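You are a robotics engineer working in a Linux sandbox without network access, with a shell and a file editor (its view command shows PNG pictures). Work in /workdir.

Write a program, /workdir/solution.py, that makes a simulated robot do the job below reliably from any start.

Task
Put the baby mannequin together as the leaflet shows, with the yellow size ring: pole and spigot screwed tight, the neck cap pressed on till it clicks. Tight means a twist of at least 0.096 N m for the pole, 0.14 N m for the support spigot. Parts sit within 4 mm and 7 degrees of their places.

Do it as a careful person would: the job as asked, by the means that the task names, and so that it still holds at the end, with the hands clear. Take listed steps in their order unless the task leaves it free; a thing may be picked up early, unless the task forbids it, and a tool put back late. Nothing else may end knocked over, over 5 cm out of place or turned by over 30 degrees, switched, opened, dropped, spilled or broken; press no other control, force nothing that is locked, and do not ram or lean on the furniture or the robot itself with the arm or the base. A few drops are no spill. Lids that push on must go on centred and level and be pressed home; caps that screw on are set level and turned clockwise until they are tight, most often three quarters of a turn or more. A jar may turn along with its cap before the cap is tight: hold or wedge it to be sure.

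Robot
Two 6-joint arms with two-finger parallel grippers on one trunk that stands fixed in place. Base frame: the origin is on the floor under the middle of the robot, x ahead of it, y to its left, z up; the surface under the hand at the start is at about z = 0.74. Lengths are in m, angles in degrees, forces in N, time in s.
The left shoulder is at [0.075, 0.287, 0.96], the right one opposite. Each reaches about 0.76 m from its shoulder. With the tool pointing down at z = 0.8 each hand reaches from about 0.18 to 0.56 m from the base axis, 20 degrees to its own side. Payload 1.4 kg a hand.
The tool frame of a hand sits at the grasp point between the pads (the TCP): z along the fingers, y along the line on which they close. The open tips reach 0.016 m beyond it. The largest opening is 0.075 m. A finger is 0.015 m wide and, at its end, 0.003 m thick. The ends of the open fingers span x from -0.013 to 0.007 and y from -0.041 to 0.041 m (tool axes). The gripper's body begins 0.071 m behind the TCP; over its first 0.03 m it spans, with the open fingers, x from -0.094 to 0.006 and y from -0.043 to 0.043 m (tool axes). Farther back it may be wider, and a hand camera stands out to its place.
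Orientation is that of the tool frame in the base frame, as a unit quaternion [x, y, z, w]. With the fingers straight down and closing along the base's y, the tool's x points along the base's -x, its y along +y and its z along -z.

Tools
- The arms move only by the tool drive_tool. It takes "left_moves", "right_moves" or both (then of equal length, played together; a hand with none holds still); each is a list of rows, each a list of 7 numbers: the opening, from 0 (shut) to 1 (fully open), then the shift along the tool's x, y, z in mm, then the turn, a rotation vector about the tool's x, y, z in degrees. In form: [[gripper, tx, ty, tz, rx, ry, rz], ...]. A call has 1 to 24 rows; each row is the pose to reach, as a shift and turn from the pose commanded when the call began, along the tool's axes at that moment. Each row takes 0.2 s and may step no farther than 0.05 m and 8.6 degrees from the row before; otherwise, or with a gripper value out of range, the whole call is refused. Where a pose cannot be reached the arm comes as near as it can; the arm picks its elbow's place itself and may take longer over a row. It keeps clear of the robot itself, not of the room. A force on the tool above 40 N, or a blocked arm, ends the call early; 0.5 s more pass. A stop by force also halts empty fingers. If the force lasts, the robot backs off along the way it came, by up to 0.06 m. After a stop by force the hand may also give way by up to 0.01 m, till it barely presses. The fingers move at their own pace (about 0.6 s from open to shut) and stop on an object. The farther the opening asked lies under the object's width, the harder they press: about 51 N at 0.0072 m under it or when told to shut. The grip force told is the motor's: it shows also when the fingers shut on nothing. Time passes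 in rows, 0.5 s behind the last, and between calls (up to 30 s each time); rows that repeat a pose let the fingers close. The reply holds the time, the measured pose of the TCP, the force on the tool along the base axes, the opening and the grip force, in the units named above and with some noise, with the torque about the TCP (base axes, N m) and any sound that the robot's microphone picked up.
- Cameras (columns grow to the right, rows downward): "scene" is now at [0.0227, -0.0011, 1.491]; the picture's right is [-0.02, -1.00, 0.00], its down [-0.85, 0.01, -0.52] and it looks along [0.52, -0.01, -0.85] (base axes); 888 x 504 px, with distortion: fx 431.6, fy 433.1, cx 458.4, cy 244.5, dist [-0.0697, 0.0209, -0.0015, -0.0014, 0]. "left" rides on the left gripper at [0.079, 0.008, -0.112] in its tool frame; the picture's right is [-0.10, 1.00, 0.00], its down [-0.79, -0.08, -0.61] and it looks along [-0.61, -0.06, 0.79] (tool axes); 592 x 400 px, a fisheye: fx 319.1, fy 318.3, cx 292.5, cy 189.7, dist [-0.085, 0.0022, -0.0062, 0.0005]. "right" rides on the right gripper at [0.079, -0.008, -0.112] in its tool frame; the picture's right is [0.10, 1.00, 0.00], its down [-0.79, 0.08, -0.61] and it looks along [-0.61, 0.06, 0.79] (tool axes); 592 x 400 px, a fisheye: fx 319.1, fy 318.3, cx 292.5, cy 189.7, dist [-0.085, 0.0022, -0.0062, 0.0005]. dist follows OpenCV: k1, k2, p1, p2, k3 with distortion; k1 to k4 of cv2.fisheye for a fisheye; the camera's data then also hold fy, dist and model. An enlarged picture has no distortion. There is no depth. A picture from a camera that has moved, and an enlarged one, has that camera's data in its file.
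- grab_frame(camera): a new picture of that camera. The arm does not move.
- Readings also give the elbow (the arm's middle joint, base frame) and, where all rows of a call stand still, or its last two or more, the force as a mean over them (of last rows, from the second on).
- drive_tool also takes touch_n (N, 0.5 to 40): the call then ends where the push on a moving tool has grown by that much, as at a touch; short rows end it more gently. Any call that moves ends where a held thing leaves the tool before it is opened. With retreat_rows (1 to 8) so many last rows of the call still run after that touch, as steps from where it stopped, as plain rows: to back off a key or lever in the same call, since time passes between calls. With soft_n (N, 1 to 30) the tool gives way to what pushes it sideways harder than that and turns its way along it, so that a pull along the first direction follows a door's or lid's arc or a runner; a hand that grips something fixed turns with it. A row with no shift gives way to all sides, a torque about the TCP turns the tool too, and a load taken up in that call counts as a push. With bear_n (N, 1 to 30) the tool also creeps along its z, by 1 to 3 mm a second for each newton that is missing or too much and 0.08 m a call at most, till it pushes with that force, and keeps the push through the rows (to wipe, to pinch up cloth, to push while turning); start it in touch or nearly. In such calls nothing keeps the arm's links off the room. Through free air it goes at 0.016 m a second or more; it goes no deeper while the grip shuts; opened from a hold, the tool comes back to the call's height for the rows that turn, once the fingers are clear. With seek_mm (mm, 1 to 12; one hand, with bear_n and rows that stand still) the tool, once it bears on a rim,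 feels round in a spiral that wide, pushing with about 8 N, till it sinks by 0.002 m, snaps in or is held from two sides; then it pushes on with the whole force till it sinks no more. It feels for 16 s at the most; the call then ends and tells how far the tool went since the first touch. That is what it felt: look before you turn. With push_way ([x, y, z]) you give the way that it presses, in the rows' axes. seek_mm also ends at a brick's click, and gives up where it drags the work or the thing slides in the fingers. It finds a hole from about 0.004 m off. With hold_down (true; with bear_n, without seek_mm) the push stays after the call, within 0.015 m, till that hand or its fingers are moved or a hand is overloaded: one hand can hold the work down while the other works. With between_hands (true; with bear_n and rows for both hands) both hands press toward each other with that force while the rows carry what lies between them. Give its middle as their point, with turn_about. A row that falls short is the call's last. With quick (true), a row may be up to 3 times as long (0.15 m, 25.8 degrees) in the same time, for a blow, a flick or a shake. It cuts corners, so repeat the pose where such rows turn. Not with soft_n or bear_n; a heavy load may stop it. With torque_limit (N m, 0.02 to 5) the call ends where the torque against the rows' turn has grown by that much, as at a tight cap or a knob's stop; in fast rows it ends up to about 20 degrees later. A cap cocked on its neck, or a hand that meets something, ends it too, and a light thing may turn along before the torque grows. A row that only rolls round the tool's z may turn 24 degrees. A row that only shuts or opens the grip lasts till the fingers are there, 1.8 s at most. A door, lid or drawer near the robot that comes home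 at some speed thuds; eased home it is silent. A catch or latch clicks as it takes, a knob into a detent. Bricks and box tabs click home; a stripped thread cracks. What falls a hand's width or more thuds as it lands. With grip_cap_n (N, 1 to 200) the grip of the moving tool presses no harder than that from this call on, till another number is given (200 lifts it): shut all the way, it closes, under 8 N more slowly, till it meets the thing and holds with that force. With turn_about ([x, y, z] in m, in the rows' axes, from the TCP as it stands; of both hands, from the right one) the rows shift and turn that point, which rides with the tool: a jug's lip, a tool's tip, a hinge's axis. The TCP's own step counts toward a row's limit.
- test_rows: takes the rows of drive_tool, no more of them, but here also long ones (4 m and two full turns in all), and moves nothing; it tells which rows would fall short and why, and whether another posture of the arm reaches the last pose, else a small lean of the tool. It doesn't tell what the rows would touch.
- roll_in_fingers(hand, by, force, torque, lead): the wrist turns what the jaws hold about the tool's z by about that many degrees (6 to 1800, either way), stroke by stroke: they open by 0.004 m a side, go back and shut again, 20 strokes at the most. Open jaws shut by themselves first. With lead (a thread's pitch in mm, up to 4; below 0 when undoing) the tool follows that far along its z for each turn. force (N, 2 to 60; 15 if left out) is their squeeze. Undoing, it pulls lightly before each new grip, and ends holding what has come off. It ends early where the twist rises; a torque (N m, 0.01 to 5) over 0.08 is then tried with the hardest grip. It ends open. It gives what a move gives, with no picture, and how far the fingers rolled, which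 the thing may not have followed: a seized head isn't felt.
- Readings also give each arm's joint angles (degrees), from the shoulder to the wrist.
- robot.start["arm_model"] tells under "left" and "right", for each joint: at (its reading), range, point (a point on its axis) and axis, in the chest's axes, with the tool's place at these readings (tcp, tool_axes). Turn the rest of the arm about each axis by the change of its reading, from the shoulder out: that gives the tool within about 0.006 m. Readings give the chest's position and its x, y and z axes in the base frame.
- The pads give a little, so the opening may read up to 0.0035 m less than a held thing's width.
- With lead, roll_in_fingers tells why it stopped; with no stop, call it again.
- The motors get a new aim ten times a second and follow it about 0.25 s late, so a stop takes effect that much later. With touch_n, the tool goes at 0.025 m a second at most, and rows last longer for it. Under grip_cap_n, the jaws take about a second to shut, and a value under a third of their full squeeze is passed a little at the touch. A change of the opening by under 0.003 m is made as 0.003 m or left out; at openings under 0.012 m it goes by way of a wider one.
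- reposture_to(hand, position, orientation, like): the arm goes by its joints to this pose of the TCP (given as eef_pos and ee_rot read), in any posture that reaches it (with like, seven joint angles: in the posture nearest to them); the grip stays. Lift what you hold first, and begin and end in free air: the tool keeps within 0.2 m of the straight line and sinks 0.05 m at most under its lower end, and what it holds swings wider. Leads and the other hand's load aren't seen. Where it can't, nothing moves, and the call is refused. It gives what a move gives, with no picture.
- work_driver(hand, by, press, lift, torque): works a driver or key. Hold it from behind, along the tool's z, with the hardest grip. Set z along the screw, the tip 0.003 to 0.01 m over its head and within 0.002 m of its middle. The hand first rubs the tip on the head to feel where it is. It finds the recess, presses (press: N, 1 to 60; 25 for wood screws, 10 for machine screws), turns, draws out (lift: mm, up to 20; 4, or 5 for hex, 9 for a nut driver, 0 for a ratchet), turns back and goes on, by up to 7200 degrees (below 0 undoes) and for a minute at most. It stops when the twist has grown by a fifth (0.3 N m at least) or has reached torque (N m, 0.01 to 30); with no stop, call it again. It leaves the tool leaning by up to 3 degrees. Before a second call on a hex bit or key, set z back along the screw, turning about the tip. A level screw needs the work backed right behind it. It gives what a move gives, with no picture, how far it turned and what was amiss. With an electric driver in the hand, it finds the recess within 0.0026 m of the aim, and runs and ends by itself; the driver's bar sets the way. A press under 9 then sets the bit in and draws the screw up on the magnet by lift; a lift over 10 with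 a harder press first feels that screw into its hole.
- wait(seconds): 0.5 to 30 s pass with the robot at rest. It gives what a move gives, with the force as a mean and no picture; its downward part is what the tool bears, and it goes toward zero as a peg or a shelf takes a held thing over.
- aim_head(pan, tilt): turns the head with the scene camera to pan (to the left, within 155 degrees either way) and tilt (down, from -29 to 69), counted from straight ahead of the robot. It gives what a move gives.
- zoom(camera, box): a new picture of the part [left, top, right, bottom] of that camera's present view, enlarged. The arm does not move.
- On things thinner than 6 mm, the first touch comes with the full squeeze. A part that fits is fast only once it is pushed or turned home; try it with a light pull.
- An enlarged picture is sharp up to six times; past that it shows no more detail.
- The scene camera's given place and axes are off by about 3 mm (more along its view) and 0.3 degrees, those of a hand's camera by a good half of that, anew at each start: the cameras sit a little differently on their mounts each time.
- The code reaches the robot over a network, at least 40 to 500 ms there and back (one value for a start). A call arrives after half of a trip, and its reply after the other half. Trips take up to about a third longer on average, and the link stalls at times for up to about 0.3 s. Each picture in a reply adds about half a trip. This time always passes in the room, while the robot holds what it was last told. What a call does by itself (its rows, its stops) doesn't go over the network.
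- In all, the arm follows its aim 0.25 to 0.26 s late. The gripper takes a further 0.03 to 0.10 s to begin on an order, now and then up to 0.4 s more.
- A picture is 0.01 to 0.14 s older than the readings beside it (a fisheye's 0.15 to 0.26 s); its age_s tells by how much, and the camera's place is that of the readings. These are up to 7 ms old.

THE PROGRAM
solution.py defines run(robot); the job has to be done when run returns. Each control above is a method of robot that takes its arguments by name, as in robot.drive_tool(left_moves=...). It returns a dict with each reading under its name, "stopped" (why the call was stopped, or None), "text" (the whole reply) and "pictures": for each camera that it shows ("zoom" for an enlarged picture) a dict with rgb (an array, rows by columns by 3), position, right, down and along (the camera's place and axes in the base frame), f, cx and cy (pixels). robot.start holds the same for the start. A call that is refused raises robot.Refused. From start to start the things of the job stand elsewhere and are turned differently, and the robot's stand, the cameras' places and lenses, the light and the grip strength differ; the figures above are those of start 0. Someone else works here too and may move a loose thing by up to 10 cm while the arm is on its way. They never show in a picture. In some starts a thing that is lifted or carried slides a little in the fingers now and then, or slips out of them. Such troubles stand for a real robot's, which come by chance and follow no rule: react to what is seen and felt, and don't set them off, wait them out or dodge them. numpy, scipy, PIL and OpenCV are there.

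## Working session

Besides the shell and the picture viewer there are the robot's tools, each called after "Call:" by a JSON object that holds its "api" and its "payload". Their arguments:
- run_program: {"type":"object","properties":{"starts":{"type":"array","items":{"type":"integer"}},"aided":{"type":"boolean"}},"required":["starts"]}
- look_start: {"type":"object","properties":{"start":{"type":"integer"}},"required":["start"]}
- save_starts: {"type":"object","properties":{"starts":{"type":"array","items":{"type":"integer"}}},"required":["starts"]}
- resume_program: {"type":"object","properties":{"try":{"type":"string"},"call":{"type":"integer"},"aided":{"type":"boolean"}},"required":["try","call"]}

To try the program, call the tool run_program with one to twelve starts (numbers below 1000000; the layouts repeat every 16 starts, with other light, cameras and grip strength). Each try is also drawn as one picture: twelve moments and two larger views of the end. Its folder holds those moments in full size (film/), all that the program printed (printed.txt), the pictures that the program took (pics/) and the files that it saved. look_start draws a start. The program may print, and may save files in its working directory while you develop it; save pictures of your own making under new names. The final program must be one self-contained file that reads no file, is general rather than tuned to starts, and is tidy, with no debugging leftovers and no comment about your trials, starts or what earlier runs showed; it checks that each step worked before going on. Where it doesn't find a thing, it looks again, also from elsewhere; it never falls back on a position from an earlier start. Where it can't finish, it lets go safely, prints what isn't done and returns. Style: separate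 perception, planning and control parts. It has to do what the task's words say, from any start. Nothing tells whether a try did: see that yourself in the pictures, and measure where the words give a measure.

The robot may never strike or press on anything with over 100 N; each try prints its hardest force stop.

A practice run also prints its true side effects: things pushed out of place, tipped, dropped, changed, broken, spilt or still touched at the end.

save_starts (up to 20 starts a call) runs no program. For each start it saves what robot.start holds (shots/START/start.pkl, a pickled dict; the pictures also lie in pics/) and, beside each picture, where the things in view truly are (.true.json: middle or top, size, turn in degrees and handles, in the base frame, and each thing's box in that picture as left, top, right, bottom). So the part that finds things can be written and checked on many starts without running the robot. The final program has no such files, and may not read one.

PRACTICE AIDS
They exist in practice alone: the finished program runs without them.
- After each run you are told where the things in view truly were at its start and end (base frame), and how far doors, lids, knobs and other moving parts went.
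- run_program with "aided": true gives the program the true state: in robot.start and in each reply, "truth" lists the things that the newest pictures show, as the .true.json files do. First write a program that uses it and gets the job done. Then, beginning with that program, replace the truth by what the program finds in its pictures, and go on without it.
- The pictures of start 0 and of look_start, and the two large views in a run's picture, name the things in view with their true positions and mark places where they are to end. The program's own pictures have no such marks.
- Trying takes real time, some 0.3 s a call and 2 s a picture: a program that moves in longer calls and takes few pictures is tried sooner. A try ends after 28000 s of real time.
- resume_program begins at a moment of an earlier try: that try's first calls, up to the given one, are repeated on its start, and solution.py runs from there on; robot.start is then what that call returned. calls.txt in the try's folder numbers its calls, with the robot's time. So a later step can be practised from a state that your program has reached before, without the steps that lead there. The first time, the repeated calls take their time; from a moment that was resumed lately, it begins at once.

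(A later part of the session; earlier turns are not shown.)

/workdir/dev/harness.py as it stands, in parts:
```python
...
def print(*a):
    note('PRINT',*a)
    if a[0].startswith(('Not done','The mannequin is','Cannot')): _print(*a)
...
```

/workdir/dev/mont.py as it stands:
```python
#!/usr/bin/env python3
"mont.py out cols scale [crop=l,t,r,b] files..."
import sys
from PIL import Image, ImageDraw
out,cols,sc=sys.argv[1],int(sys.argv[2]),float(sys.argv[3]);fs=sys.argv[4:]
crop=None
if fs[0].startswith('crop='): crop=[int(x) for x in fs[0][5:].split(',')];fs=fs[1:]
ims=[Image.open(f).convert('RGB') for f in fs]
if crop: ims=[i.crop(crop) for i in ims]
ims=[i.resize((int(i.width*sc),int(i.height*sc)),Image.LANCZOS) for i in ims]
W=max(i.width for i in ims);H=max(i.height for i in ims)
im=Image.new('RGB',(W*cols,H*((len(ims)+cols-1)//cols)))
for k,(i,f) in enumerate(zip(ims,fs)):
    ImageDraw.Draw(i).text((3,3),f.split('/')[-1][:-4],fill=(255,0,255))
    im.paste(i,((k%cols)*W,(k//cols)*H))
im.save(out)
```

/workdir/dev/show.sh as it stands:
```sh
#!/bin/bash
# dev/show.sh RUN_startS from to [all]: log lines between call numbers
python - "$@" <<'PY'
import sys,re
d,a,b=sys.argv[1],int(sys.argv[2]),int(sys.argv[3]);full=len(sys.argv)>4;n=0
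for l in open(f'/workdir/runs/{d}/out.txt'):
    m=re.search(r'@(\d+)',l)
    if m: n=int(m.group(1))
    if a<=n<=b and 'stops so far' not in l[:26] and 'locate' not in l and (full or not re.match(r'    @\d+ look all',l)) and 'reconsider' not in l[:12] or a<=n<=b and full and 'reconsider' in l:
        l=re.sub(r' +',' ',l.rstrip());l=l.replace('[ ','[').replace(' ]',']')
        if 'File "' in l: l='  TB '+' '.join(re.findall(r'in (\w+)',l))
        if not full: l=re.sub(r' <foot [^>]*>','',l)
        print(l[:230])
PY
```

```bash
cd /workdir; cat src/20_fit.py
```

```text
# ======================================================================================
# Perception: fitting shapes to the edges in pictures
# ======================================================================================

# Usual colour of each material as (warmth = log R/B, log brightness), the table's being zero.
TONES = np.array([(0, 0), (0.7, 0.25), (1.5, -0.1), (2.0, 0.3), (-0.6, -0.5), (1.15, 0.2),
                  (0.4, -0.8), (0.3, 0.0), (0.45, 0.3), (0.4, -0.3)])


class Frame:
    """A pose, given in a parent frame, that fits may correct."""

    def __init__(self, T, parent=None):
        self.T, self.parent = np.array(T, float), parent

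    def chain(self):
        return [self] + (self.parent.chain() if self.parent else [])

    def world(self):
        return self.parent.world() @ self.T if self.parent else self.T.copy()

    def join(self, parent):
        """Stays where it is, but moves with this parent from now on."""
        self.T, self.parent = inv(parent.world()) @ self.world() if parent else self.world(), parent

    @contextlib.contextmanager
    def supposed(self, parent, T):
        """Is elsewhere for a while."""
        before, self.parent, self.T = (self.parent, self.T), parent, T
        yield
        self.parent, self.T = before


class Body(Frame):
    def __init__(self, name, shape, T, parent=None):
        super().__init__(T, parent)
        self.name, self.shape = name, shape
        self.spread = np.diag(np.repeat([2 * MM, 2 * DEG], 3) ** 2)

    def middle(self):
        return apply(self.world(), self.shape.centre)

    def lowest(self):
        return apply(self.world(), self.shape.corners)[:, 2].min()

    def surface(self):
        """Comes up out of the table, where a fit has left it too low."""
        if self.parent is None:
            self.T = shift(UP * max(TABLE_Z - self.lowest(), 0)) @ self.T

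    def leeway(self, shifts, turns):
        """The covariance if its middle is so far off along the base's axes (mm), and turned about them."""
        A = np.kron(np.eye(2), self.world()[:3, :3].T)
        A[:3, 3:] = np.cross(self.shape.centre, A[3:, 3:].T).T
        return (A * np.r_[np.ones(3) * shifts * MM, np.ones(3) * turns * DEG] ** 2) @ A.T

    def loosen(self, shifts, turns):
        self.spread = self.leeway(shifts, turns)

    def slack(self):
        """The covariance of how a touch may move it: on its host, on the table, or in the fingers."""
        if isinstance(self.parent, Body):
            return self.leeway(*{"hip": (0.4, (0.5, 0.5, 3)), "arm": (1.2, 1.5)}.get(self.name, (0.4, 0.5)))
        if self.parent is None and self.T[2, 2] > np.cos(DEG) and self.T[2, 3] < TABLE_Z + 2 * MM:
            return self.leeway((2, 2, 0.2), (0.1, 0.1, 2.5))
        return self.leeway(2, 2.5)

    def unsettle(self, scale=1.0):
        self.spread = self.spread + scale ** 2 * self.slack()


def tones_of(rgb):
    """Warmth, brightness, greenness and glare of each pixel."""
    r, g, b = cv2.split(cv2.GaussianBlur(np.log(rgb.astype(np.float32) + 10), (0, 0), 0.6))
    return cv2.merge([r - b, (r + g + b) / 3, g - (r + b) / 2, ((r - 5.52) / 0.04).clip(0, 1)])


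class View(Frame):
    """One picture with its lens; the frame is the camera's (x right, y down, z ahead)."""

    def __init__(self, picture, T=None, parent=None):
        super().__init__(self.told(picture) if T is None else T, parent)
        self.f = np.array([picture["f"], picture.get("fy", picture["f"])])
        self.c = np.array([picture["cx"], picture["cy"]])
        self.model, self.dist = picture.get("model"), picture.get("dist")
        self.size = np.array(picture["rgb"].shape[1::-1])
        self.tones, self.screens = tones_of(picture["rgb"]), []

    @staticmethod
    def told(picture):
        axes = np.c_[picture["right"], picture["down"], picture["along"]]
        return pose(Rotation.from_matrix(axes).as_matrix(), picture["position"])

    def eye(self):
        return self.world()[:3, 3]

    def distort(self, x, y, z):
        k = self.dist
        if self.model == "fisheye":
            r = np.maximum(np.hypot(x, y), 1e-9)
            t = np.minimum(np.arctan2(r, z), 1.35)
            s = t * (1 + t * t * (k[0] + t * t * (k[1] + t * t * (k[2] + t * t * k[3])))) / r
            return np.stack([x * s, y * s], -1)
        z = np.maximum(z, 1e-4)
        a, b = x / z, y / z
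        if self.model == "radial":
            r2 = np.minimum(a * a + b * b, 4)
            g = 1 + k[0] * r2 + k[1] * r2 * r2
            a, b = (a * g + 2 * k[2] * a * b + k[3] * (r2 + 2 * a * a),
                    b * g + k[2] * (r2 + 2 * b * b) + 2 * k[3] * a * b)
        return np.stack([a, b], -1)

    def project(self, points):
        local = apply(inv(self.world()), points)
        return self.distort(*np.moveaxis(local, -1, 0)) * self.f + self.c

    def rays(self, pixels):
        goal = (np.asarray(pixels, float) - self.c) / self.f

        def direction(p):
            if self.model != "fisheye":
                return unit(np.concatenate([p, np.ones_like(p[..., :1])], -1))
            t = norm(p)[..., None]
            return np.concatenate([unit(p) * np.sin(t), np.cos(t)], -1)

        guess = goal.copy()
        for _ in range(8 if self.model else 0):
            guess += goal - self.distort(*np.moveaxis(direction(guess), -1, 0))
        return direction(guess) @ self.world()[:3, :3].T

    def shows(self, pixels, margin=0):
        inside = ((pixels >= margin) & (pixels <= self.size - 1 - margin)).all(-1)
        return inside & (norm(pixels - self.c) < 290) if self.model == "fisheye" else inside

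    def sample(self, pixels):
        return cv2.remap(self.tones, pixels.astype(np.float32), None, cv2.INTER_LINEAR,
                         borderMode=cv2.BORDER_REPLICATE)

    def freeze(self):
        """Stays true to the moment it was taken, wherever the hands go."""
        self.join(None)
        self.screens = [Body(b.name, b.shape, b.world()) for b in self.screens]
        return self

    def sharpen(self, volume, enlargements, f=1400.0):
        """Becomes a sharp view of a volume, pieced together from enlargements of its parts."""
        local = apply(inv(self.world()), volume)
        spots = local[:, :2] / local[:, 2:] * f
        low, size = spots.min(0), np.ptp(spots, axis=0).astype(int)
        columns, rows = (np.arange(n, dtype=np.float32) + np.float32(a) for n, a in zip(size, low))
        self.tones = np.concatenate([self.sample(self.distort(*np.meshgrid(columns, strip), f) * self.f + self.c)
                                     for strip in np.array_split(rows, 16)])
        self.f, self.c, self.size, self.model = np.full(2, f), -low, size, None
        for picture in enlargements:
            k, tones = f / picture["f"], tones_of(picture["rgb"])
            placing = np.c_[np.eye(2) * k, self.c - k * np.array([picture["cx"], picture["cy"]])]
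            plain = cv2.warpAffine(self.tones, placing, tones.shape[1::-1], flags=cv2.WARP_INVERSE_MAP)[::9, ::9]
            tones[..., :3] += np.median((plain - tones[::9, ::9])[plain[..., 1] > 0], 0)[:3]
            cv2.warpAffine(tones, placing, size.tolist(), self.tones, borderMode=cv2.BORDER_TRANSPARENT)


def first_hit(eye, rays, bodies):
    """Depth, material and the body's number (-1: none) for rays from one eye."""
    depth = np.full(len(rays), np.inf)
    material = np.where(rays[:, 2] < -0.1, TABLE, OTHER)
    owner = np.full(len(rays), -1)
    for number, body in enumerate(bodies):
        back = inv(body.world())
        t, face = body.shape.cast(apply(back, eye), rays @ back[:3, :3].T)
        nearer = t < depth
        depth[nearer], owner[nearer] = t[nearer], number
        material[nearer] = body.shape.material[face[nearer]]
    return depth, material, owner


class Edges:
    """A body's outline in one view, and how much each spot across it looks like that edge."""

    def __init__(self, view, body, scenery, reach, count):
        self.view, self.body, self.reach = view, body, reach
        T, eye = body.world(), view.eye()
        self.scale = view.f[0] / max(norm(body.middle() - eye), 0.05)
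        step = max(4 / self.scale, 9 * body.shape.radius / count)
        local, run, crease = body.shape.outline(apply(inv(T), eye), step)
        points = apply(T, local)
        pixels = view.project(points)
        along = unit(view.project(points + run @ T[:3, :3].T * 1e-4) - pixels)
        across = along[:, ::-1] * [1, -1]
        keep = view.shows(pixels, 3)
        local, points, pixels, along, across, crease = (
            a[keep] for a in (local, points, pixels, along, across, crease))
        self.count = 0
        if not len(local):
            return
        rays = view.rays(np.r_[pixels - 1.5 * across, pixels + 1.5 * across])
        bodies = [body] + [b for b in scenery + view.screens if b is not body]
        depth, material, owner = (a.reshape(2, -1) for a in first_hit(eye, rays, bodies))
        own_depth = norm(points - eye)
        slack = 0.6 * MM + 4 / self.scale
        keep = (depth.max(0) > own_depth - slack) & (owner == 0).any(0)
        keep &= ~((owner > 0) & (depth < own_depth - slack - 2 * MM)).any(0)
        self.local, self.pixels, self.across = local[keep], pixels[keep], across[keep]
        self.material, self.crease = material[:, keep], crease[keep]
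        self.count = len(self.local)
        if self.count:
            self._measure(along[keep], float(np.clip(reach * self.scale, 3, 90)))

    def _measure(self, along, reach):
        self.pitch = max(0.5, reach / 24)
        n, w = int(np.ceil(reach / self.pitch)), 3
        marks = np.arange(-n - w, n + w + 1) * self.pitch
        line = self.pixels[:, None] + self.across[:, None] * marks[:, None]
        spread = max(1.0, self.pitch)
        profile = sum(self.view.sample(line + along[:, None] * k * spread) for k in (-2, -1, 0, 1, 2))
        length = 2 * n + 1
        jump = sum(weight * (profile[:, w + k:w + k + length] - profile[:, w - k:w - k + length])
                   for k, weight in ((1, 0.45), (2, 0.35), (3, 0.2))) / 5
        before, after = self.material
        expected = TONES[after] - TONES[before]
        vague = np.isin(self.material, (STEEL, OTHER)).any(0)
        warm = np.where(vague, np.abs(expected[:, 0]) > 0.8, np.abs(expected[:, 0]) > 0.25)
        light = ~vague & (np.abs(expected[:, 1]) > 0.6)
        size = np.hypot(jump[..., 0], jump[..., 1])
        agreement = (jump[..., :2] * unit(np.sign(expected) * np.c_[warm, 0.7 * light])[:, None]).sum(2)
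        strength = np.where((warm | light)[:, None], np.minimum(size, 2 * agreement), size).clip(0)
        full = np.where(warm | light, 0.22, 0.1)[:, None]
        left, mid, right = strength[:, :-2], strength[:, 1:-1], strength[:, 2:]
        peak = (mid >= left) & (mid > right) & self.view.shows(line[:, w + 1:-w - 1], 2)
        between = 0.5 * (left - right) / np.minimum(left - 2 * mid + right, -1e-6)
        score = np.where(peak, mid ** 3 / (mid ** 3 + full ** 3) * (1 + 0.5 * np.minimum(mid, 1)), 0)
        best = np.argsort(-score, axis=1)[:, :5]
        self.score = np.take_along_axis(score, best, 1)
        self.offset = np.take_along_axis(marks[w + 1:-w - 1] + between.clip(-1, 1) * self.pitch, best, 1)
        self.trust = np.where((self.material == STEEL).any(0) & ~warm, 0.5, 1.0)

    def pull(self, sigma):
        """World points, their gradients, and how far and how surely the edges pull them."""
        points = apply(self.body.world(), self.local)
        pixels = self.view.project(points + np.r_[np.zeros((1, 3)), np.eye(3) * 1e-5][:, None])
        place = ((pixels - self.pixels) * self.across).sum(2)
        gap = self.offset - place[0][:, None]
        likely = self.score * np.exp(-0.5 * (gap / sigma) ** 2)
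        total = likely.sum(1) + 1e-12
        self.found = total / (total + 0.15)
        self.gap = (likely * gap).sum(1) / total
        return points, (place[1:] - place[0]).T / 1e-5, self.gap, self.found * self.trust


class Prior:
    """Lets a fit move a frame: spreads along and about its own axes, or a full covariance."""

    def __init__(self, frame, spread, T=None):
        spread = np.asarray(spread, float)
        self.frame, self.T = frame, frame.T.copy() if T is None else T
        self.information = np.diag(spread ** -2.0) if spread.ndim == 1 else np.linalg.inv(spread)

    def miss(self):
        return twist(inv(self.T) @ self.frame.T)


class Fit:
    """Moves the frames that have priors till the bodies' outlines lie on the views' edges."""

    def __init__(self, views, bodies, priors, scenery=(), reach=8 * MM, count=150, finest=0.8, in_hand=np.inf):
        self.priors = priors
        scenery = list(bodies) + [b for b in scenery if b not in bodies]
        while True:
            self.edges = [Edges(v, b, scenery, min(reach, in_hand) if v.parent in b.chain() else reach, count)
                          for v in views for b in bodies]
            self.edges = [e for e in self.edges if e.count]
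            for share in (0.5, 0.5, 0.35, 0.35, 0.25, 0.25, 0.18):
                self._step(share, finest)
            if reach * 0.18 * max([e.scale for e in self.edges] + [0]) < finest:
                break
            reach *= 0.36

    def _step(self, share, finest):
        n = 6 * len(self.priors)
        H, g = np.zeros((n, n)), np.zeros(n)
        for e in self.edges:
            sigma = max(share * e.reach * e.scale, finest)
            points, gradient, gap, weight = e.pull(sigma)
            J = np.zeros((len(points), n))
            for i, prior in enumerate(self.priors):
                sign = (prior.frame in e.body.chain()) - (prior.frame in e.view.chain())
                if sign:
                    W = prior.frame.world()
                    local = gradient @ W[:3, :3]
                    J[:, 6 * i:6 * i + 6] = sign * np.c_[local, np.cross(apply(inv(W), points), local)]
            weight = weight / (sigma ** 2 + (0.25 * MM * e.scale) ** 2)
            H += (J.T * weight) @ J
            g += J.T @ (weight * gap)
        self.evidence = H.copy()
        for i, prior in enumerate(self.priors):
            span = slice(6 * i, 6 * i + 6)
            H[span, span] += prior.information
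            g[span] -= prior.information @ prior.miss()
        self.covariance = np.linalg.inv(H)
        for prior, move in zip(self.priors, (self.covariance @ g).reshape(-1, 6)):
            prior.frame.T = prior.frame.T @ untwist(move)

    def spread_of(self, frame):
        i = 6 * [prior.frame for prior in self.priors].index(frame)
        return self.covariance[i:i + 6, i:i + 6]

    def support(self, body=None, view=None):
        """The share of the visible outline that was found, and how many points that is."""
        chosen = [e for e in self.edges if body in (None, *e.body.chain()) and view in (None, e.view)]
        found = sum((e.found * e.trust).sum() for e in chosen)
        return found / max(sum(e.trust.sum() for e in chosen), 1), found

    def credit(self, body):
        """The support for a body and what it carries; a middling one where the views show too little of it."""
        shown = sum(e.trust.sum() for e in self.edges if body in (None, *e.body.chain()))
        return self.support(body)[0] if shown > 12 else 0.5
```

```bash
cd /workdir; dev/show.sh 036_start109 855 985 | cut -c1-170 | grep -v "look\* all.*xxxx"; cat dev/harvest.py; grep -n "def corpus" -A25 dev/lib.py
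```

```text
 @855 look* all 0.65 l0.5 r0.3 arm [0.74, 0.62, 0.65] n99 d0.9/1.1 <arm [381 -125 1103] y167 t72 err [0.8 2.5 0.5] t71>
 trimmed [0.21 -0.33 -0.22 -0.76 3.39 -7.04]
 width 47.1 48.98 60.0
plan arm @864 cpu217 2.01 ['l w49 t53'] True [464 234 1031]
 @869 look* all 0.59 l0.9 arm [0.53, 0.25, 0.6] n47 d1.9/2.0 <arm [460 271 1049] y95 t2 err [1.8 2.9 1.7] t1> foot [0.45, 0.75, 0.73] n128 d1.0/0.1
 @869 look* all 0.59 l0.9 arm [0.55, 0.4, 0.59] n53 d4.0/6.5 <arm [460 271 1049] y95 t2 err [2.1 3.5 0.8] t1> foot [0.45, 0.62, 0.73] n127 d1.1/0.4
 @874 look* all 0.59 l1.6 arm [0.64, 0.3, 0.52] n53 d2.0/3.4 <arm [465 270 1034] y92 t6 err [1.2 3.6 1.5] t6> foot [0.49, 0.42, 0.73] n145 d0.9/0.3
 @874 look* all 0.59 l1.4 arm [0.6, 0.33, 0.51] n50 d2.1/1.5 <arm [465 270 1034] y92 t6 err [1.9 2.9 1.1] t7> foot [0.49, 0.3, 0.73] n146 d0.9/0.6
 @874 hover [0.55 1.68 6.82] of 31 [-0.7 0.7 -1.2]
 @879 look* all 0.60 l0.4 arm [0.6, 0.46, 0.53] n48 d1.7/0.6 <arm [465 267 1034] y91 t6 err [2. 3.6 1.3] t7> foot [0.49, 0.67, 0.71] n142 d0.6/0.4
 @879 look* all 0.60 l0.3 arm [0.64, 0.3, 0.52] n48 d1.1/1.0 <arm [465 267 1034] y91 t6 err [2.1 3.7 0.9] t7> foot [0.49, 0.66, 0.71] n143 d0.7/0.1
 @879 hover [0.6 -0.21 7.08] of 31 [2.3 0.2 0.4]
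 @884 look* all 0.60 l0.4 arm [0.58, 0.42, 0.6] n49 d0.8/0.9 <arm [464 267 1034] y91 t6 err [2.4 4.1 1.3] t7> foot [0.48, 0.49, 0.72] n139 d0.3/0.1
 @884 look* all 0.59 l0.4 arm [0.62, 0.23, 0.56] n48 d1.5/0.7 <arm [464 267 1034] y91 t6 err [2.6 3.9 0.6] t7> foot [0.48, 0.48, 0.72] n139 d0.4/0.1
 @884 hover [0.12 -0.22 6.72] of 31 [-0.1 -0.5 -0.6]
 @888 lowered [2.72 0.97 0.15] of 31 [-3.8 1.1 3.1]
 @889 drawn [-4.12 -1. 0.21] of 31 [3.4 0.6 3.2]
 @892 stirred [-2.19 -1.01 -2.18] of 31 [-2.2 0.4 -0.3]
 @893 stirred [-0.32 0. -1.56] of 31 [1.5 -0.2 3.5]
 @897 look* all 0.61 l0.5 arm [0.54, 0.39, 0.67] n56 d3.4/5.4 <arm [461 269 1042] y91 t1 err [1.1 3.5 1.4] t1> foot [0.48, 0.34, 0.75] n129 d1.1/0.1
 @897 look* all 0.61 l0.3 arm [0.53, 0.46, 0.69] n54 d4.1/5.3 <arm [461 269 1042] y91 t1 err [1.1 3.6 1.1] t1> foot [0.49, 0.43, 0.75] n130 d0.9/0.0
 @902 look* all 0.63 l0.6 arm [0.65, 0.52, 0.58] n57 d1.7/2.2 <arm [464 269 1034] y96 t8 err [0.7 3.4 1.4] t7> foot [0.53, 0.69, 0.71] n157 d0.7/0.8
 @902 hover [-0.38 0.86 7.03] of 31 [-1.4 0.1 -1.4]
 @911 look* all 0.62 l0.1 arm [0.65, 0.41, 0.51] n49 d1.3/0.4 <arm [464 269 1034] y96 t8 err [1.6 3.2 1.8] t8> foot [0.52, 0.76, 0.73] n157 d0.3/0.3
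 @911 look* all 0.62 l0.1 arm [0.65, 0.4, 0.52] n49 d2.3/0.3 <arm [464 269 1034] y96 t8 err [1.7 3.2 1.7] t8> foot [0.52, 0.76, 0.73] n158 d0.4/0.3
 @911 hover [0.01 1.13 7.2] of 31 [0.9 0.5 -0.9]
 @914 lowered [3.15 2.34 0.42] of 31 [-3.9 1.4 3.1]
 @915 drawn [-1.62 2.63 1.43] of 31 [4.5 0.4 3.6]
 @916 drawn [-7.19 3.14 1.09] of 31 [3.8 0.3 3.]
 @920 look* all 0.62 l1.1 arm [0.59, 0.37, 0.67] n51 d2.3/3.6 <arm [458 273 1043] y94 t7 err [0.8 3.4 1.6] t6> foot [0.51, 0.65, 0.76] n164 d0.2/1.4
 @920 look* all 0.62 l1.2 arm [0.59, 0.36, 0.67] n53 d3.2/4.1 <arm [458 273 1043] y94 t7 err [0.8 3.4 1.5] t6> foot [0.5, 0.65, 0.76] n163 d0.3/0.7
 @926 look* all 0.63 l0.7 arm [0.65, 0.55, 0.57] n54 d0.9/1.4 <arm [461 269 1038] y99 t8 err [1.3 4.3 1.8] t7> foot [0.52, 0.58, 0.76] n169 d0.2/0.0
 @926 hover [0.6 1.27 10.52] of 31 [-0.1 -0.3 0.9]
 @935 look* all 0.60 l0.1 arm [0.65, 0.42, 0.47] n53 d1.0/0.7 <arm [460 268 1039] y99 t8 err [1.3 3.2 1.4] t7> foot [0.49, 0.66, 0.74] n156 d0.4/0.1
 @935 hover [-0.09 0.95 10.29] of 31 [-2.5 0.8 -3.2]
 @944 look* all 0.63 l0.3 arm [0.65, 0.54, 0.61] n55 d2.3/3.3 <arm [458 267 1040] y99 t8 err [1.1 4.4 1.1] t7> foot [0.51, 0.59, 0.73] n159 d0.1/0.0
 @944 hover [-1.55 0.81 10.91] of 31 [-0.4 0.3 -2.1]
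 @953 lowered [4.15 0.63 -6.05] of 31 [-3.6 1.8 0.4]
 @954 drawn [-9.25 -0.06 -17.73] of 31 [3.8 -0.6 1.]
 @956 slid 0 [-7.91 1.19 -34.76] of 31 [0.5 0.1 1.]
 @960 look* all 0.60 l0.9 arm [0.67, 0.37, 0.47] n53 d2.2/1.5 <arm [446 266 994] y100 t0 err [2.1 3. 1.] t2> foot [0.57, 0.33, 0.5] n133 d1.9/0.4
 @960 look* all 0.60 l1.0 arm [0.67, 0.41, 0.46] n54 d1.0/1.4 <arm [446 266 994] y100 t0 err [2. 3. 1.] t3> foot [0.56, 0.43, 0.49] n139 d1.9/1.1
 @960 look DENIED all 0.49 l0.4 arm [0.23, 0.03, 0.43] n23 d3.6/3.2 <arm [446 266 994] y100 t0 err [5.3 2.9 7.6] t5> foot [0.46, 0.05, 0.32] n133 d1.7/0.1
 align 0.55 [0.26]
 @960 seen False [-11.52 5.24 -36.88] of 31 [1.1 0.1 0.1]
 @966 look* all 0.60 l1.4 arm [0.53, 0.4, 0.39] n48 d1.2/2.5 <arm [448 266 1039] y100 t0 err [1.2 3.7 1.9] t2> foot [0.47, 0.87, 0.77] n135 d1.7/0.3
 @966 look* all 0.61 l0.6 arm [0.55, 0.41, 0.41] n49 d1.4/1.4 <arm [448 266 1039] y100 t0 err [1.5 3. 1.3] t2> foot [0.47, 0.87, 0.77] n135 d1.2/0.2
 @966 look* all 0.60 l0.7 arm [0.56, 0.4, 0.36] n46 d1.1/2.1 <arm [448 266 1039] y100 t0 err [1.6 3.1 1.5] t1> foot [0.47, 0.86, 0.77] n132 d1.4/0.1
 @966 look* all 0.62 l0.5 arm [0.55, 0.44, 0.51] n49 d2.0/4.8 <arm [448 266 1039] y100 t0 err [0.7 3.3 1.4] t1> foot [0.47, 0.87, 0.77] n134 d1.3/0.6
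 @971 look* all 0.63 l0.4 arm [0.6, 0.38, 0.58] n47 d2.3/3.9 <arm [461 261 1039] y95 t6 err [1.3 4.3 2.] t6> foot [0.52, 0.59, 0.77] n147 d0.7/0.1
 @971 look* all 0.62 l0.7 arm [0.62, 0.34, 0.51] n53 d1.8/2.3 <arm [461 261 1039] y95 t6 err [2.1 3.3 1.5] t6> foot [0.52, 0.57, 0.77] n145 d0.9/0.1
 @971 hover [1.05 1.29 6.28] of 31 [-0.7 0.1 -1.5]
 @976 look* all 0.62 l0.5 arm [0.61, 0.39, 0.5] n50 d1.2/0.5 <arm [461 259 1039] y94 t6 err [1.1 4.7 1.6] t7> foot [0.51, 0.7, 0.76] n140 d0.6/0.3
 @976 look* all 0.61 l0.3 arm [0.61, 0.33, 0.5] n50 d1.5/1.2 <arm [461 259 1039] y94 t6 err [1. 4.6 1.6] t6> foot [0.51, 0.71, 0.76] n141 d0.5/0.3
 @976 hover [0.23 0.23 5.49] of 31 [0.8 -0.8 0.1]
 @979 lowered [1.81 -0.01 -0.53] of 31 [-2.9 1.9 2.3]
 @980 drawn [-7.54 1.39 -2.19] of 31 [3.7 -0.5 3.8]
PRINT The arm: the arm does not go on.
  TB do run
===== trouble @981 sim 1604 real 2647 cpu 252
 @984 look* all 0.42 l0.4 arm [0.59, 0.69] n46 d6.6/10.4 <arm [454 263 1048] y94 t6 err [0.3 3.6 1.7] t5>
 @984 look* all 0.42 l0.5 arm [0.63, 0.63] n46 d1.4/0.7 <arm [454 263 1048] y94 t6 err [0.7 3.3 2.] t7>
 put down [-1.04 3.23 0.9 14.18 1.63 -0.32]
# replays a run offline with its own code and saves a snapshot before each Cell.sight / align call
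import sys,os,pickle,json,glob,re,numpy as np
from PIL import Image
run=sys.argv[1];D=f'/workdir/runs/{run}';os.makedirs(f'/tmp/h/{run}',exist_ok=True);os.chdir(f'/tmp/h/{run}')
G={};exec(compile(open(D+'/solution.py').read(),'sol','exec'),G);globals().update({k:v for k,v in G.items() if not k.startswith('__') and k not in('run','print')})
LOG={n:(k,a,r) for n,k,a,r in pickle.load(open(D+'/log.pkl','rb'))}
LOOK={}
for l in open(D+'/out.txt'):
    m=re.match(r'\s+@(\d+) look',l)
    if m: LOOK.setdefault(int(m.group(1)),[]).append(l)
class Diverged(Exception): pass
FILES=dict(zip([n for n in LOG if LOG[n][0] in('zoom','grab_frame')],sorted(glob.glob(D+'/pics/*.png'),key=lambda f:int(os.path.basename(f).split('_')[0]))[3:]))
def pic(n):
    f=FILES[n];p={k:(np.array(v) if isinstance(v,list) else v) for k,v in json.load(open(f[:-4]+'.json')).items()}
    p['rgb']=np.array(Image.open(f).convert('RGB'));p['file']=f;return f.split('_')[-1][:-4],p
class Rep:
    Refused=KeyError;truth=None;time=0;t0=0;troubles=-99
    def __init__(s,n): s.n=n;s.start=pickle.load(open(D+'/start.pkl','rb'))
    def __getattr__(s,k):
        def f(**a):
            s.n+=1
            if s.n not in LOG or LOG[s.n][0]!=k: raise Diverged(s.n)
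            r=dict(LOG[s.n][2])
            if k in('zoom','grab_frame'): r['pictures']=dict([pic(s.n)])
            return r
        return f
vi=View.__init__
def init(self,p,*a): vi(self,p,*a);self.file=p.get('file')
View.__init__=init
G['sheet']=lambda *a:None;G['draw']=lambda *a:None;SNAP=[];seen={}
def snapshot(c,views,sought,hands,reach):
    fr={id(h.tool):h.name for h in c.hands};fr.update({id(b):i for i,b in enumerate(c.things)});fr[id(c.head)]='head'
    return dict(run=run,n=c.robot.n,head=c.head.T.copy(),things=[(b.name,b.T.copy(),b.spread.copy(),fr.get(id(b.parent))) for b in c.things],
      hands=[({k:np.copy(getattr(h,k)) for k in('errors','covariance','lash','mount','q','width')},fr.get(id(h.load))) for h in c.hands],
      views=[(v.file,v.T.copy(),fr.get(id(v.parent))) for v in views],sought=[fr[id(b)] for b in sought],with_hands=[h.name for h in hands],reach=reach,caller=[sys._getframe(k).f_code.co_name for k in(2,3,4,5)])
def report(cell,views,sought,hands,sg,scale):
    if hands or sg.denied or scale:
        k=seen[cell.robot.n]=seen.get(cell.robot.n,-1)+1;ls=LOOK.get(cell.robot.n,[])
        if k<len(ls) and SNAP and SNAP[-1]['n']==cell.robot.n and 'truth' not in SNAP[-1]:
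            m=re.findall(r'<(\w+) \[[^\]]*\] y(\S+) t(\d+) err \[([^\]]*)\]',ls[k])
            same=f'all {sg.fit.support()[0]:.2f}' in ls[k]
            if len(m)==len(sought) and same: SNAP[-1]['truth']=[(b.middle()-np.array(x[3].split(),float)*1e-3,float(x[1]),float(x[2])) for b,x in zip(sought,m)]
G['report']=report
s0=Cell.sight
def sight(c,views,sought,hands,reach):
    if hands: SNAP.append(snapshot(c,views,sought,hands,reach))
    return s0(c,views,sought,hands,reach)
Cell.sight=sight
for f in sorted(glob.glob(D+'/state_*.pkl')):
    if 'trouble' in f: continue
    d=pickle.load(open(f,'rb'));r=Rep(d['n']);job=Assembly(r);restore(job,d);name=f.split('_')[-1][:-4];seen[r.n]=99
    for h in job.cell.hands: h.squeeze=0
    try: job.do(name[:-1],int(name[-1]))
    except Trouble:
        try: job.recover()
        except Diverged as e: print(run,name,'diverged in recover',e)
    except Diverged as e: print(run,name,'diverged',d['n'],e)
print(run,len(SNAP),sum('truth' in s for s in SNAP))
pickle.dump([s for s in SNAP if 'truth' in s],open(f'/workdir/dev/corpus/{run}.pkl','wb'))
107:def corpus(pat='*'):
108-    return [s for f in sorted(glob.glob(f'/workdir/dev/corpus/{pat}.pkl')) for s in pickle.load(open(f,'rb'))]
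109-_starts={}
110-def snap_cell(s):
111-    if s['run'] not in _starts: _starts[s['run']]=pickle.load(open(f"/workdir/runs/{s['run']}/start.pkl",'rb'))
112-    c=Cell(Quiet(_starts[s['run']]));c.head=Frame(s['head']);c.things=[Body(n,SHAPES[n],T) for n,T,*_ in s['things']]
113-    fr={h.name:h.tool for h in c.hands};fr.update(dict(enumerate(c.things)));fr['head']=c.head
114-    for b,(_,_,sp,par) in zip(c.things,s['things']): b.spread=sp.copy();b.parent=fr.get(par)
115-    for h,(v,load) in zip(c.hands,s['hands']):
116-        vars(h).update({k:(float(x) if k=='width' else x.copy()) for k,x in v.items()});h.load=fr.get(load);h._place()
117-    views=[]
118-    for f,T,par in s['views']:
119-        v=mkview(loadpic(f),T,fr[par]);hand=next((h for h in c.hands if h.name==par),None)
120-        v.screens=[b for h in c.hands for b in h.bodies() if not(h is hand and (b is h.camera or b.name=='link'))];views.append(v)
121-    return c,views,[c.things[i] for i in s['sought']],[h for h in c.hands if h.name in s['with_hands']]
```

```bash
cd /workdir; ls runs/036_start109/088* runs/036_start108/094*; python dev/mont.py /tmp/a.png 1 1 runs/036_start109/0884*.jpg runs/036_start108/0944*.jpg; python -c "
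from PIL import Image;print(Image.open('/tmp/a.png').size)"; (python dev/harvest.py 036_start108; python dev/harvest.py 036_start110) > /tmp/h1.txt 2>&1 &
(python dev/harvest.py 036_start109; python dev/harvest.py 036_start104) > /tmp/h2.txt 2>&1 &
```

```text
runs/036_start108/0940_arm_foot.jpg
runs/036_start108/0940_arm_foot_wide.jpg
runs/036_start108/0944_arm_foot.jpg
runs/036_start108/0944_arm_foot_wide.jpg
runs/036_start109/0884_arm_foot.jpg
runs/036_start109/0884_arm_foot_wide.jpg
(2072, 2368)
```

View /tmp/a.png

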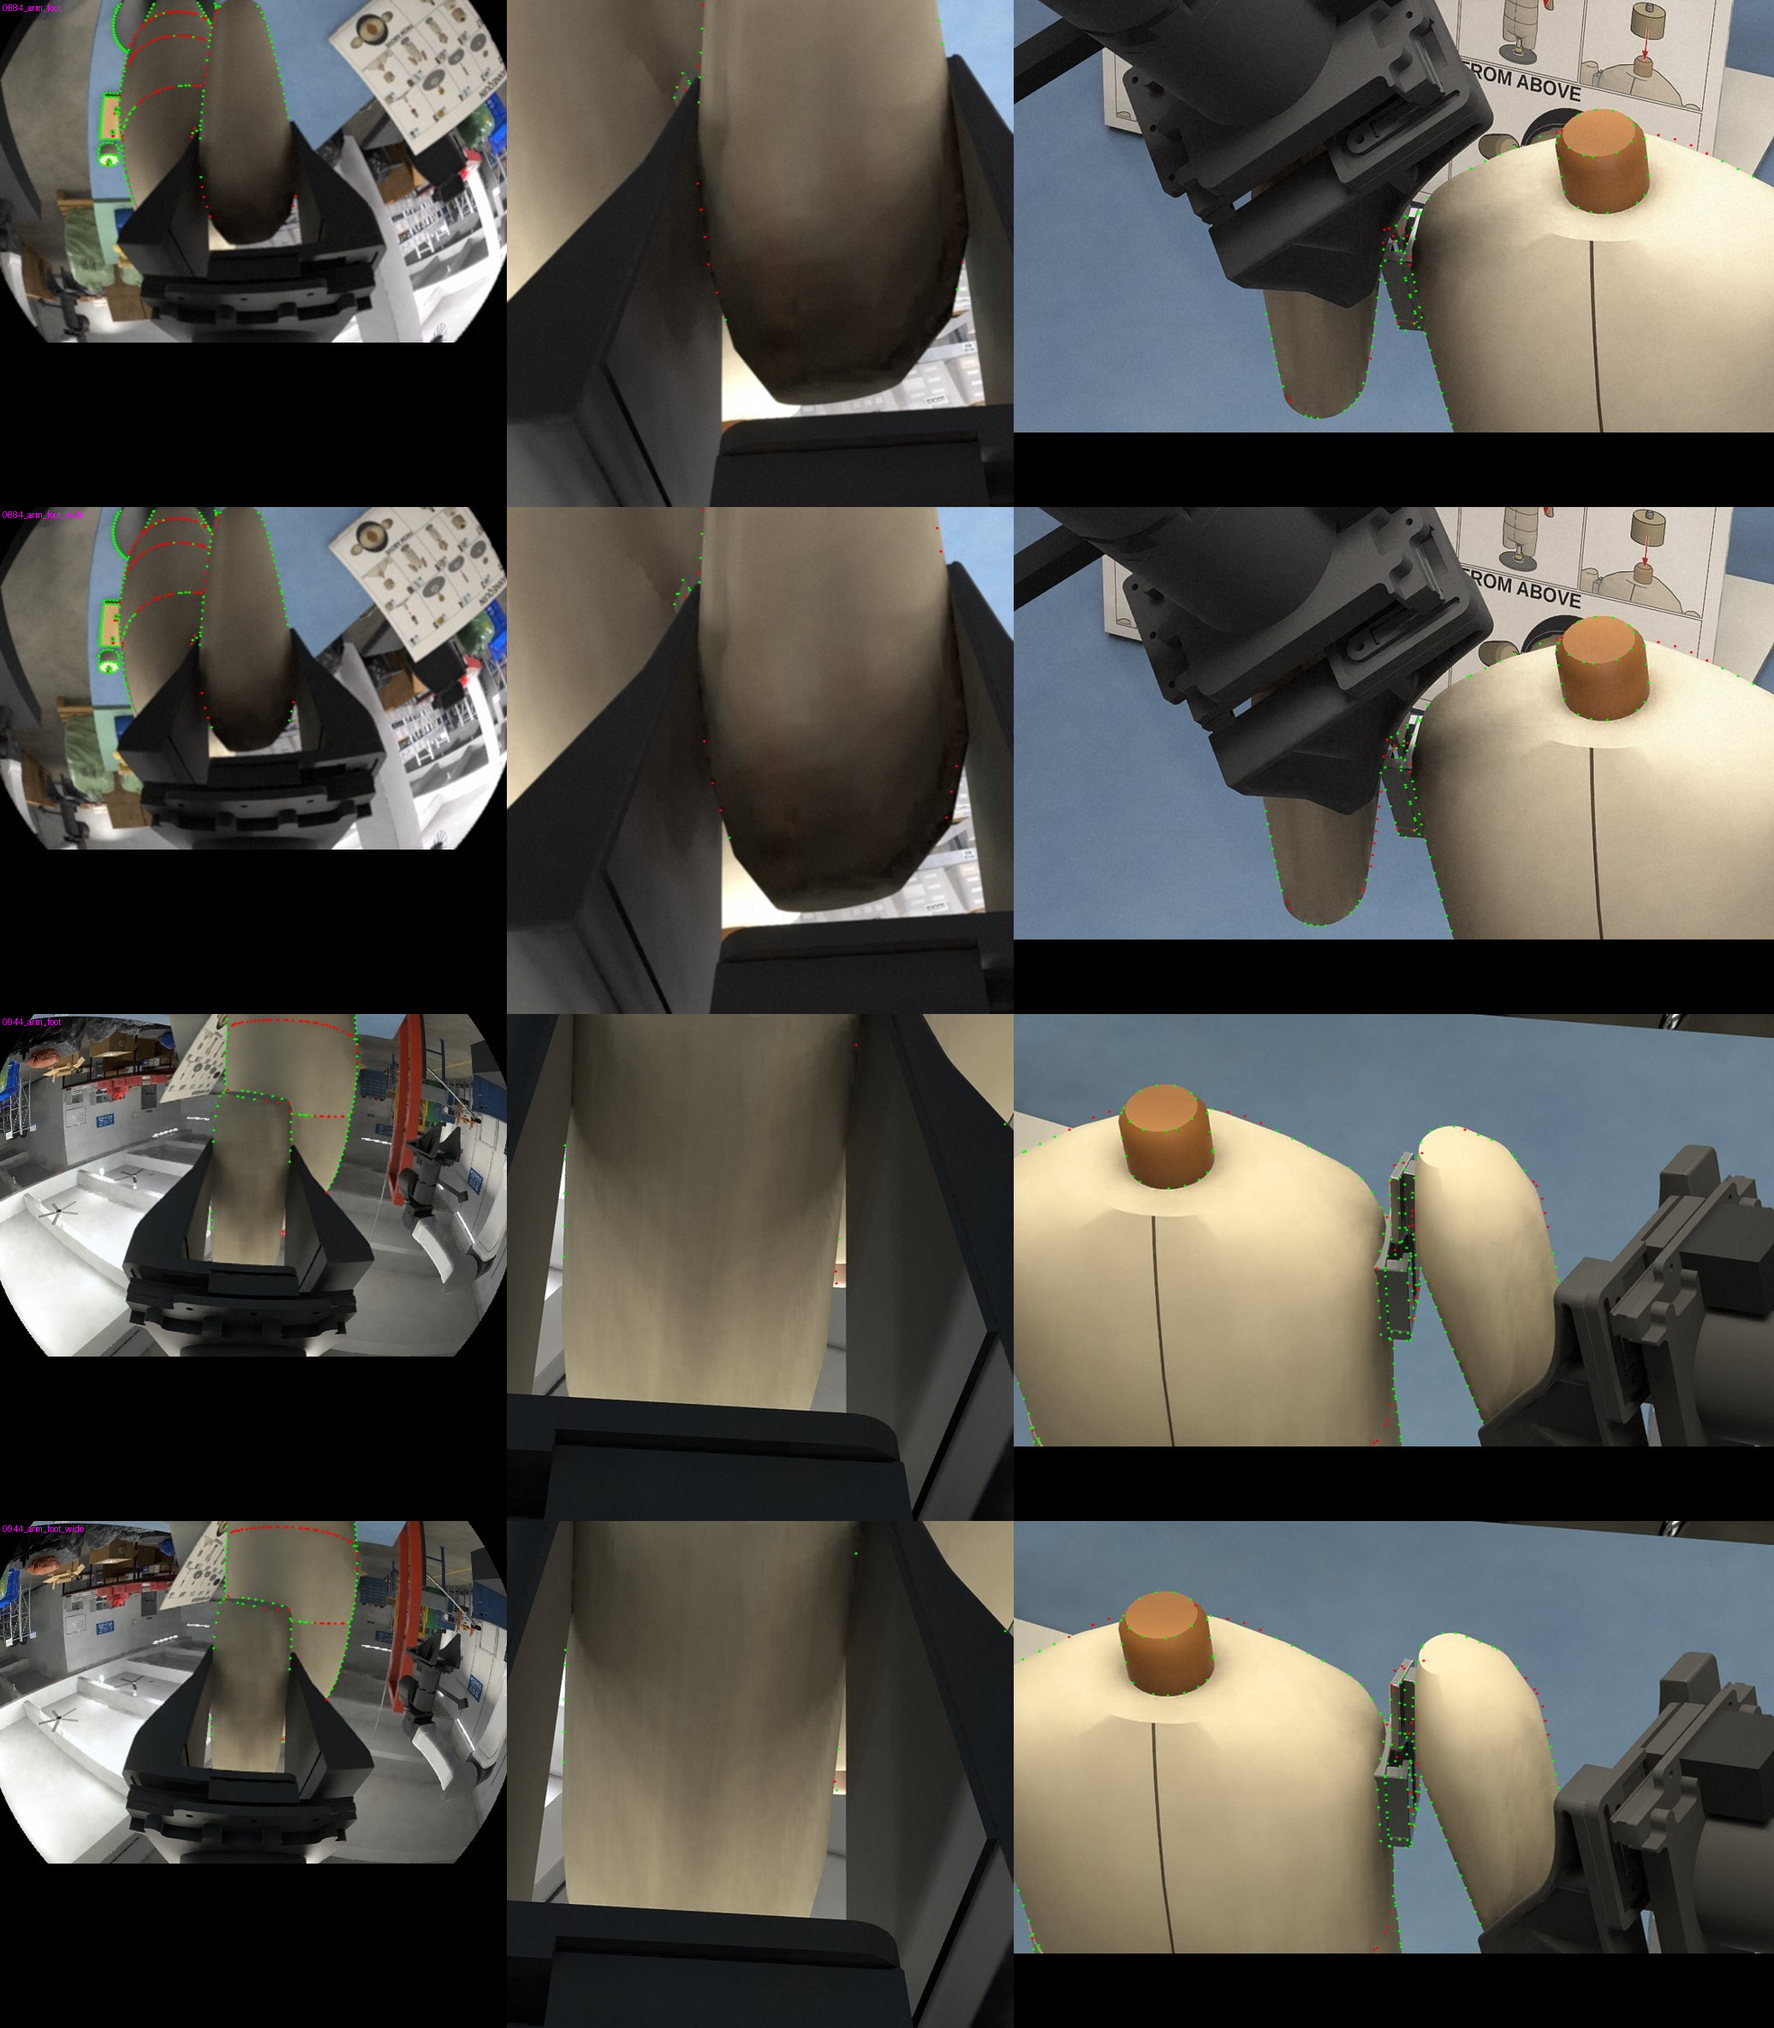

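```bash
cd /workdir; cat src/16_rests.py src/52_grasps.py; cat dev/mstest.py; cat /tmp/h1.txt /tmp/h2.txt
```

```text
def resting(shape, down):
    """The pose in which a shape lies on the table with this side down, its middle over the origin."""
    R = rot(swing(down, -UP)) if down[2] < 0.999 else rot(EX * np.pi)
    middle = R @ shape.centre
    return pose(R, (-middle[0], -middle[1], TABLE_Z - (shape.corners @ R[2]).min()))


def lying(shape, roll):
    """The same for a long shape that lies on its side, rolled so far."""
    downs = [heading(roll) * np.cos(a) + UP * np.sin(a) for a in np.arange(-35, 36) * DEG]
    weight = np.average(shape.middles, 0, shape.areas)
    return resting(shape, min(downs, key=lambda down: ((shape.corners - weight) @ down).max()))


RESTS = {name: [resting(SHAPES[name], -UP)] for name in SHAPES}
RESTS.update({name: [lying(SHAPES[name], 0)] for name in ("pole", "spigot")})
RESTS["arm"] = [lying(SHAPES["arm"], roll * DEG) for roll in range(0, 360, 30)]

# In how many ways a thing that is not round looks the same about its z.
SYMMETRY = {"hip": 2, "waist": 2, "chest": 2, "board": 2, "holder": 2, "arm": 1, "leaflet": 1}
# Turned so, the pole looks the same but for its stud.
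END_FOR_END = turn(EX * np.pi, UP * 27.5 * MM)
LYING = ("arm", "pole", "spigot")
RINGS = ("cover", "yellow", "blue")
FLAT = ("foot", "holder", "board", "yellow", "blue", "cover")

# ======================================================================================
# Planning: how the parts can lie and be held
# ======================================================================================

def spins(count):
    return poses(rotations(UP, np.arange(count) * 2 * np.pi / count), np.zeros(3))


CORNER = np.array([FINGER[-1, 2], 0, FINGER[-1, 0]]) * MM


class Grasps:
    """Tool poses in a part's frame, each with its width and cost, and the part's symmetry."""
    SPARE = 10 * MM
    BACKS = np.array([0, 0.015, 0.045])

    def __init__(self, name, symmetry, rows):
        tree = cKDTree(cloud(SHAPES[name]))

        def fits(T, width, _):
            tool = tool_balls(width + self.SPARE)
            centres = apply(T, tool[:, :3] - self.BACKS[:, None, None] * UP)
            return (tree.query(centres, distance_upper_bound=0.04)[0] - tool[:, 3]).min() > MM

        self.T, self.width, self.cost = (np.array(column) for column in zip(*[r for r in rows if fits(*r)]))
        self.opening = np.minimum(self.width + self.SPARE, OPEN)
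        self.spins = spins(symmetry)

    def including(self, T, width):
        """The same with one more grasp at the end."""
        more = copy.copy(self)
        more.T, more.width, more.cost = np.r_[self.T, [T]], np.r_[self.width, width], np.r_[self.cost, 0]
        more.opening = np.minimum(more.width + self.SPARE, OPEN)
        return more


def grasp(azimuth, tilt, point, beyond, width, cost, sideways=False, at=np.eye(4)):
    """The fingers lean so about a point of the part, and end so far below it or beside it (mm)."""
    R = leaning(azimuth * DEG, tilt * DEG)
    way = (np.sign(tilt) * heading(azimuth * DEG) if sideways else -UP) @ R
    depth = ((FINGER[-3:, 1:3] * way[0] + FINGER[-3:, :1] * way[2]).max() + way[0] - beyond) / way[2]
    T = at @ pose(R, np.array(point) * MM) @ shift((MM, 0, -np.clip(depth, 3, 14) * MM))
    return T, width * MM, cost


def round_grasps(width, height, beyond, tilts, azimuths=(0,)):
    return [grasp(azimuth, tilt, (0, 0, height), beyond, width, (tilt / 60) ** 2)
            for azimuth in azimuths for tilt in tilts]


def far_grasps(width, height, shorts, tilts=(41, 44, 47, 50, 53)):
    """For a part at arm's length: the fingers' lower corners at this height, and so far short of its middle."""
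    return [(pose(leaning(0, tilt * DEG), np.array([-short, 0, height]) * MM) @ shift(-CORNER), width * MM,
             (tilt / 60) ** 2 + 1 + max(short + 2, 0) / 4) for tilt in tilts for short in shorts]


def side_grasps(width, height, sizes, cost=0.0):
    return [grasp(0, tilt, (0, 0, height), beyond, width, ((size - 45) / 60) ** 2 + cost + shallow, True)
            for size in sizes for tilt in (size, -size) for beyond, shallow in ((width / 2 - 2, 0), (4, 1))]


def rod_grasps(width, length, butt):
    """From the top or the side near the top end; else by the butt, or between the two ends."""
    across = [pose(rot(EX * way * np.pi / 2), UP * length / 2 * MM) for way in (1, -1)]
    return (round_grasps(width, 38, 12, (0, 15, 30))
            + side_grasps(width, 36, (45, 52, 60, 70, 80, 90, 100, 110, 120, 135))
            + side_grasps(butt, 12, (45, 60, 90, 120, 135), 1.0)
            + [(T @ shift((MM, 0, -depth * MM)), length * MM, 2.0 + depth / 20) for T in across for depth in (10, 12.5)])


def tenon_grasps(z):
    return [grasp(azimuth, tilt, (0, 0, z + 13), 9.5, width, (tilt / 70) ** 2)
            for azimuth, width in ((0, 28), (90, 50)) for tilt in range(-60, 61, 5)]


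def limb_grasps():
    rows = []
    for z, cost in ((19, 2), (10, 1), (-10, 0), (-40, 0), (-70, 0), (-92, 1)):
        x, a, b = (np.interp(z, LIMB[:, 3], column) for column in LIMB[:, :3].T)
        at = pose(rot(EY * -15 * DEG), (x * MM, 0, z * MM))
        rows += [grasp(roll, tilt, (0, 0, 0), beyond, 2 * np.hypot(a * np.sin(roll * DEG), b * np.cos(roll * DEG)),
                       ((size - 90) / 70) ** 2 + cost + shallow, True, at)
                 for roll in range(0, 360, 15) for size in range(36, 145, 18) for tilt in (size, -size)
                 for beyond, shallow in ((9, 0), (4, 1.5))]
    return rows


GRASPS = {name: Grasps(name, symmetry, rows) for name, symmetry, rows in (
    ("foot", 24, round_grasps(23.6, 19, 7, range(-30, 46, 15))),
    ("cover", 24, round_grasps(54, 7, 5.5, (-45, -30, -15, 0, 15, 30, 38)) + far_grasps(54, 2, (-2, 4, 9))),
    ("yellow", 24, round_grasps(34, 11, 7.5, (-45, -30, -15, 0, 15, 30, 38, 45)) + far_grasps(34, 6, (-2, 3, 7))),
    ("pole", 24, rod_grasps(18, 66, 18)),
    ("spigot", 24, rod_grasps(20, 54, 26.8)),
    ("hip", 2, tenon_grasps(110.3)),
    ("waist", 2, tenon_grasps(70.3)),
    ("chest", 2, round_grasps(29.8, 127, 9, range(-60, 66, 5), range(0, 180, 15))),
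    ("arm", 1, limb_grasps()),
    ("neck", 24, round_grasps(54, 22, 11, range(-60, 66, 5)) + far_grasps(54, 22, (-2, 4, 9), range(44, 60, 3))),
    ("cap", 24, round_grasps(22.5, 21.5, 8.5, range(-60, 66, 5)) + far_grasps(22.5, 16, (0, 4), range(44, 60, 3))))}
GRASPS["blue"] = GRASPS["yellow"]
import sys;sys.path.insert(0,'/workdir/dev')
from lib import *
def show(job,b,without=()):
    pl=job.planner;print(b.name,(b.middle()*1e3).astype(int),'tilt',int(angle(b.world()[:3,2],UP)/DEG),'effort',pl.effort(b,pl.rooms([b,*without])))
    for room in pl.rooms([b,*without]):
        t=time.time();m=Makeshift(room,b,[])
        if np.isinf(m.cost): print('  ',room.hand.name,'none',getattr(room,'marks',0),round(time.time()-t,1));continue
        W=b.world()@m.T
        print('  ',room.hand.name,'cost %.1f'%m.cost,'w %.1f span %.1f'%(m.width/MM,m.span/MM),'at',(apply(m.T,UP*.008)/MM).round(),'tilt %.0f'%(angle(W[:3,2],-UP)/DEG),'yslope %.0f'%(np.arcsin(W[2,1])/DEG),m.marks[0].round(2),round(time.time()-t,1),'s')
if __name__=='__main__':
    job=state('035_start88/state_0880');show(job,[b for b in job.cell.named('arm') if b.parent is None][0])
    job=state('035_start94/state_0278');show(job,job.cell.named('spigot')[0])
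    job=state('035_start86/state_0970');show(job,[b for b in job.cell.named('arm') if b.parent is None][0])
```

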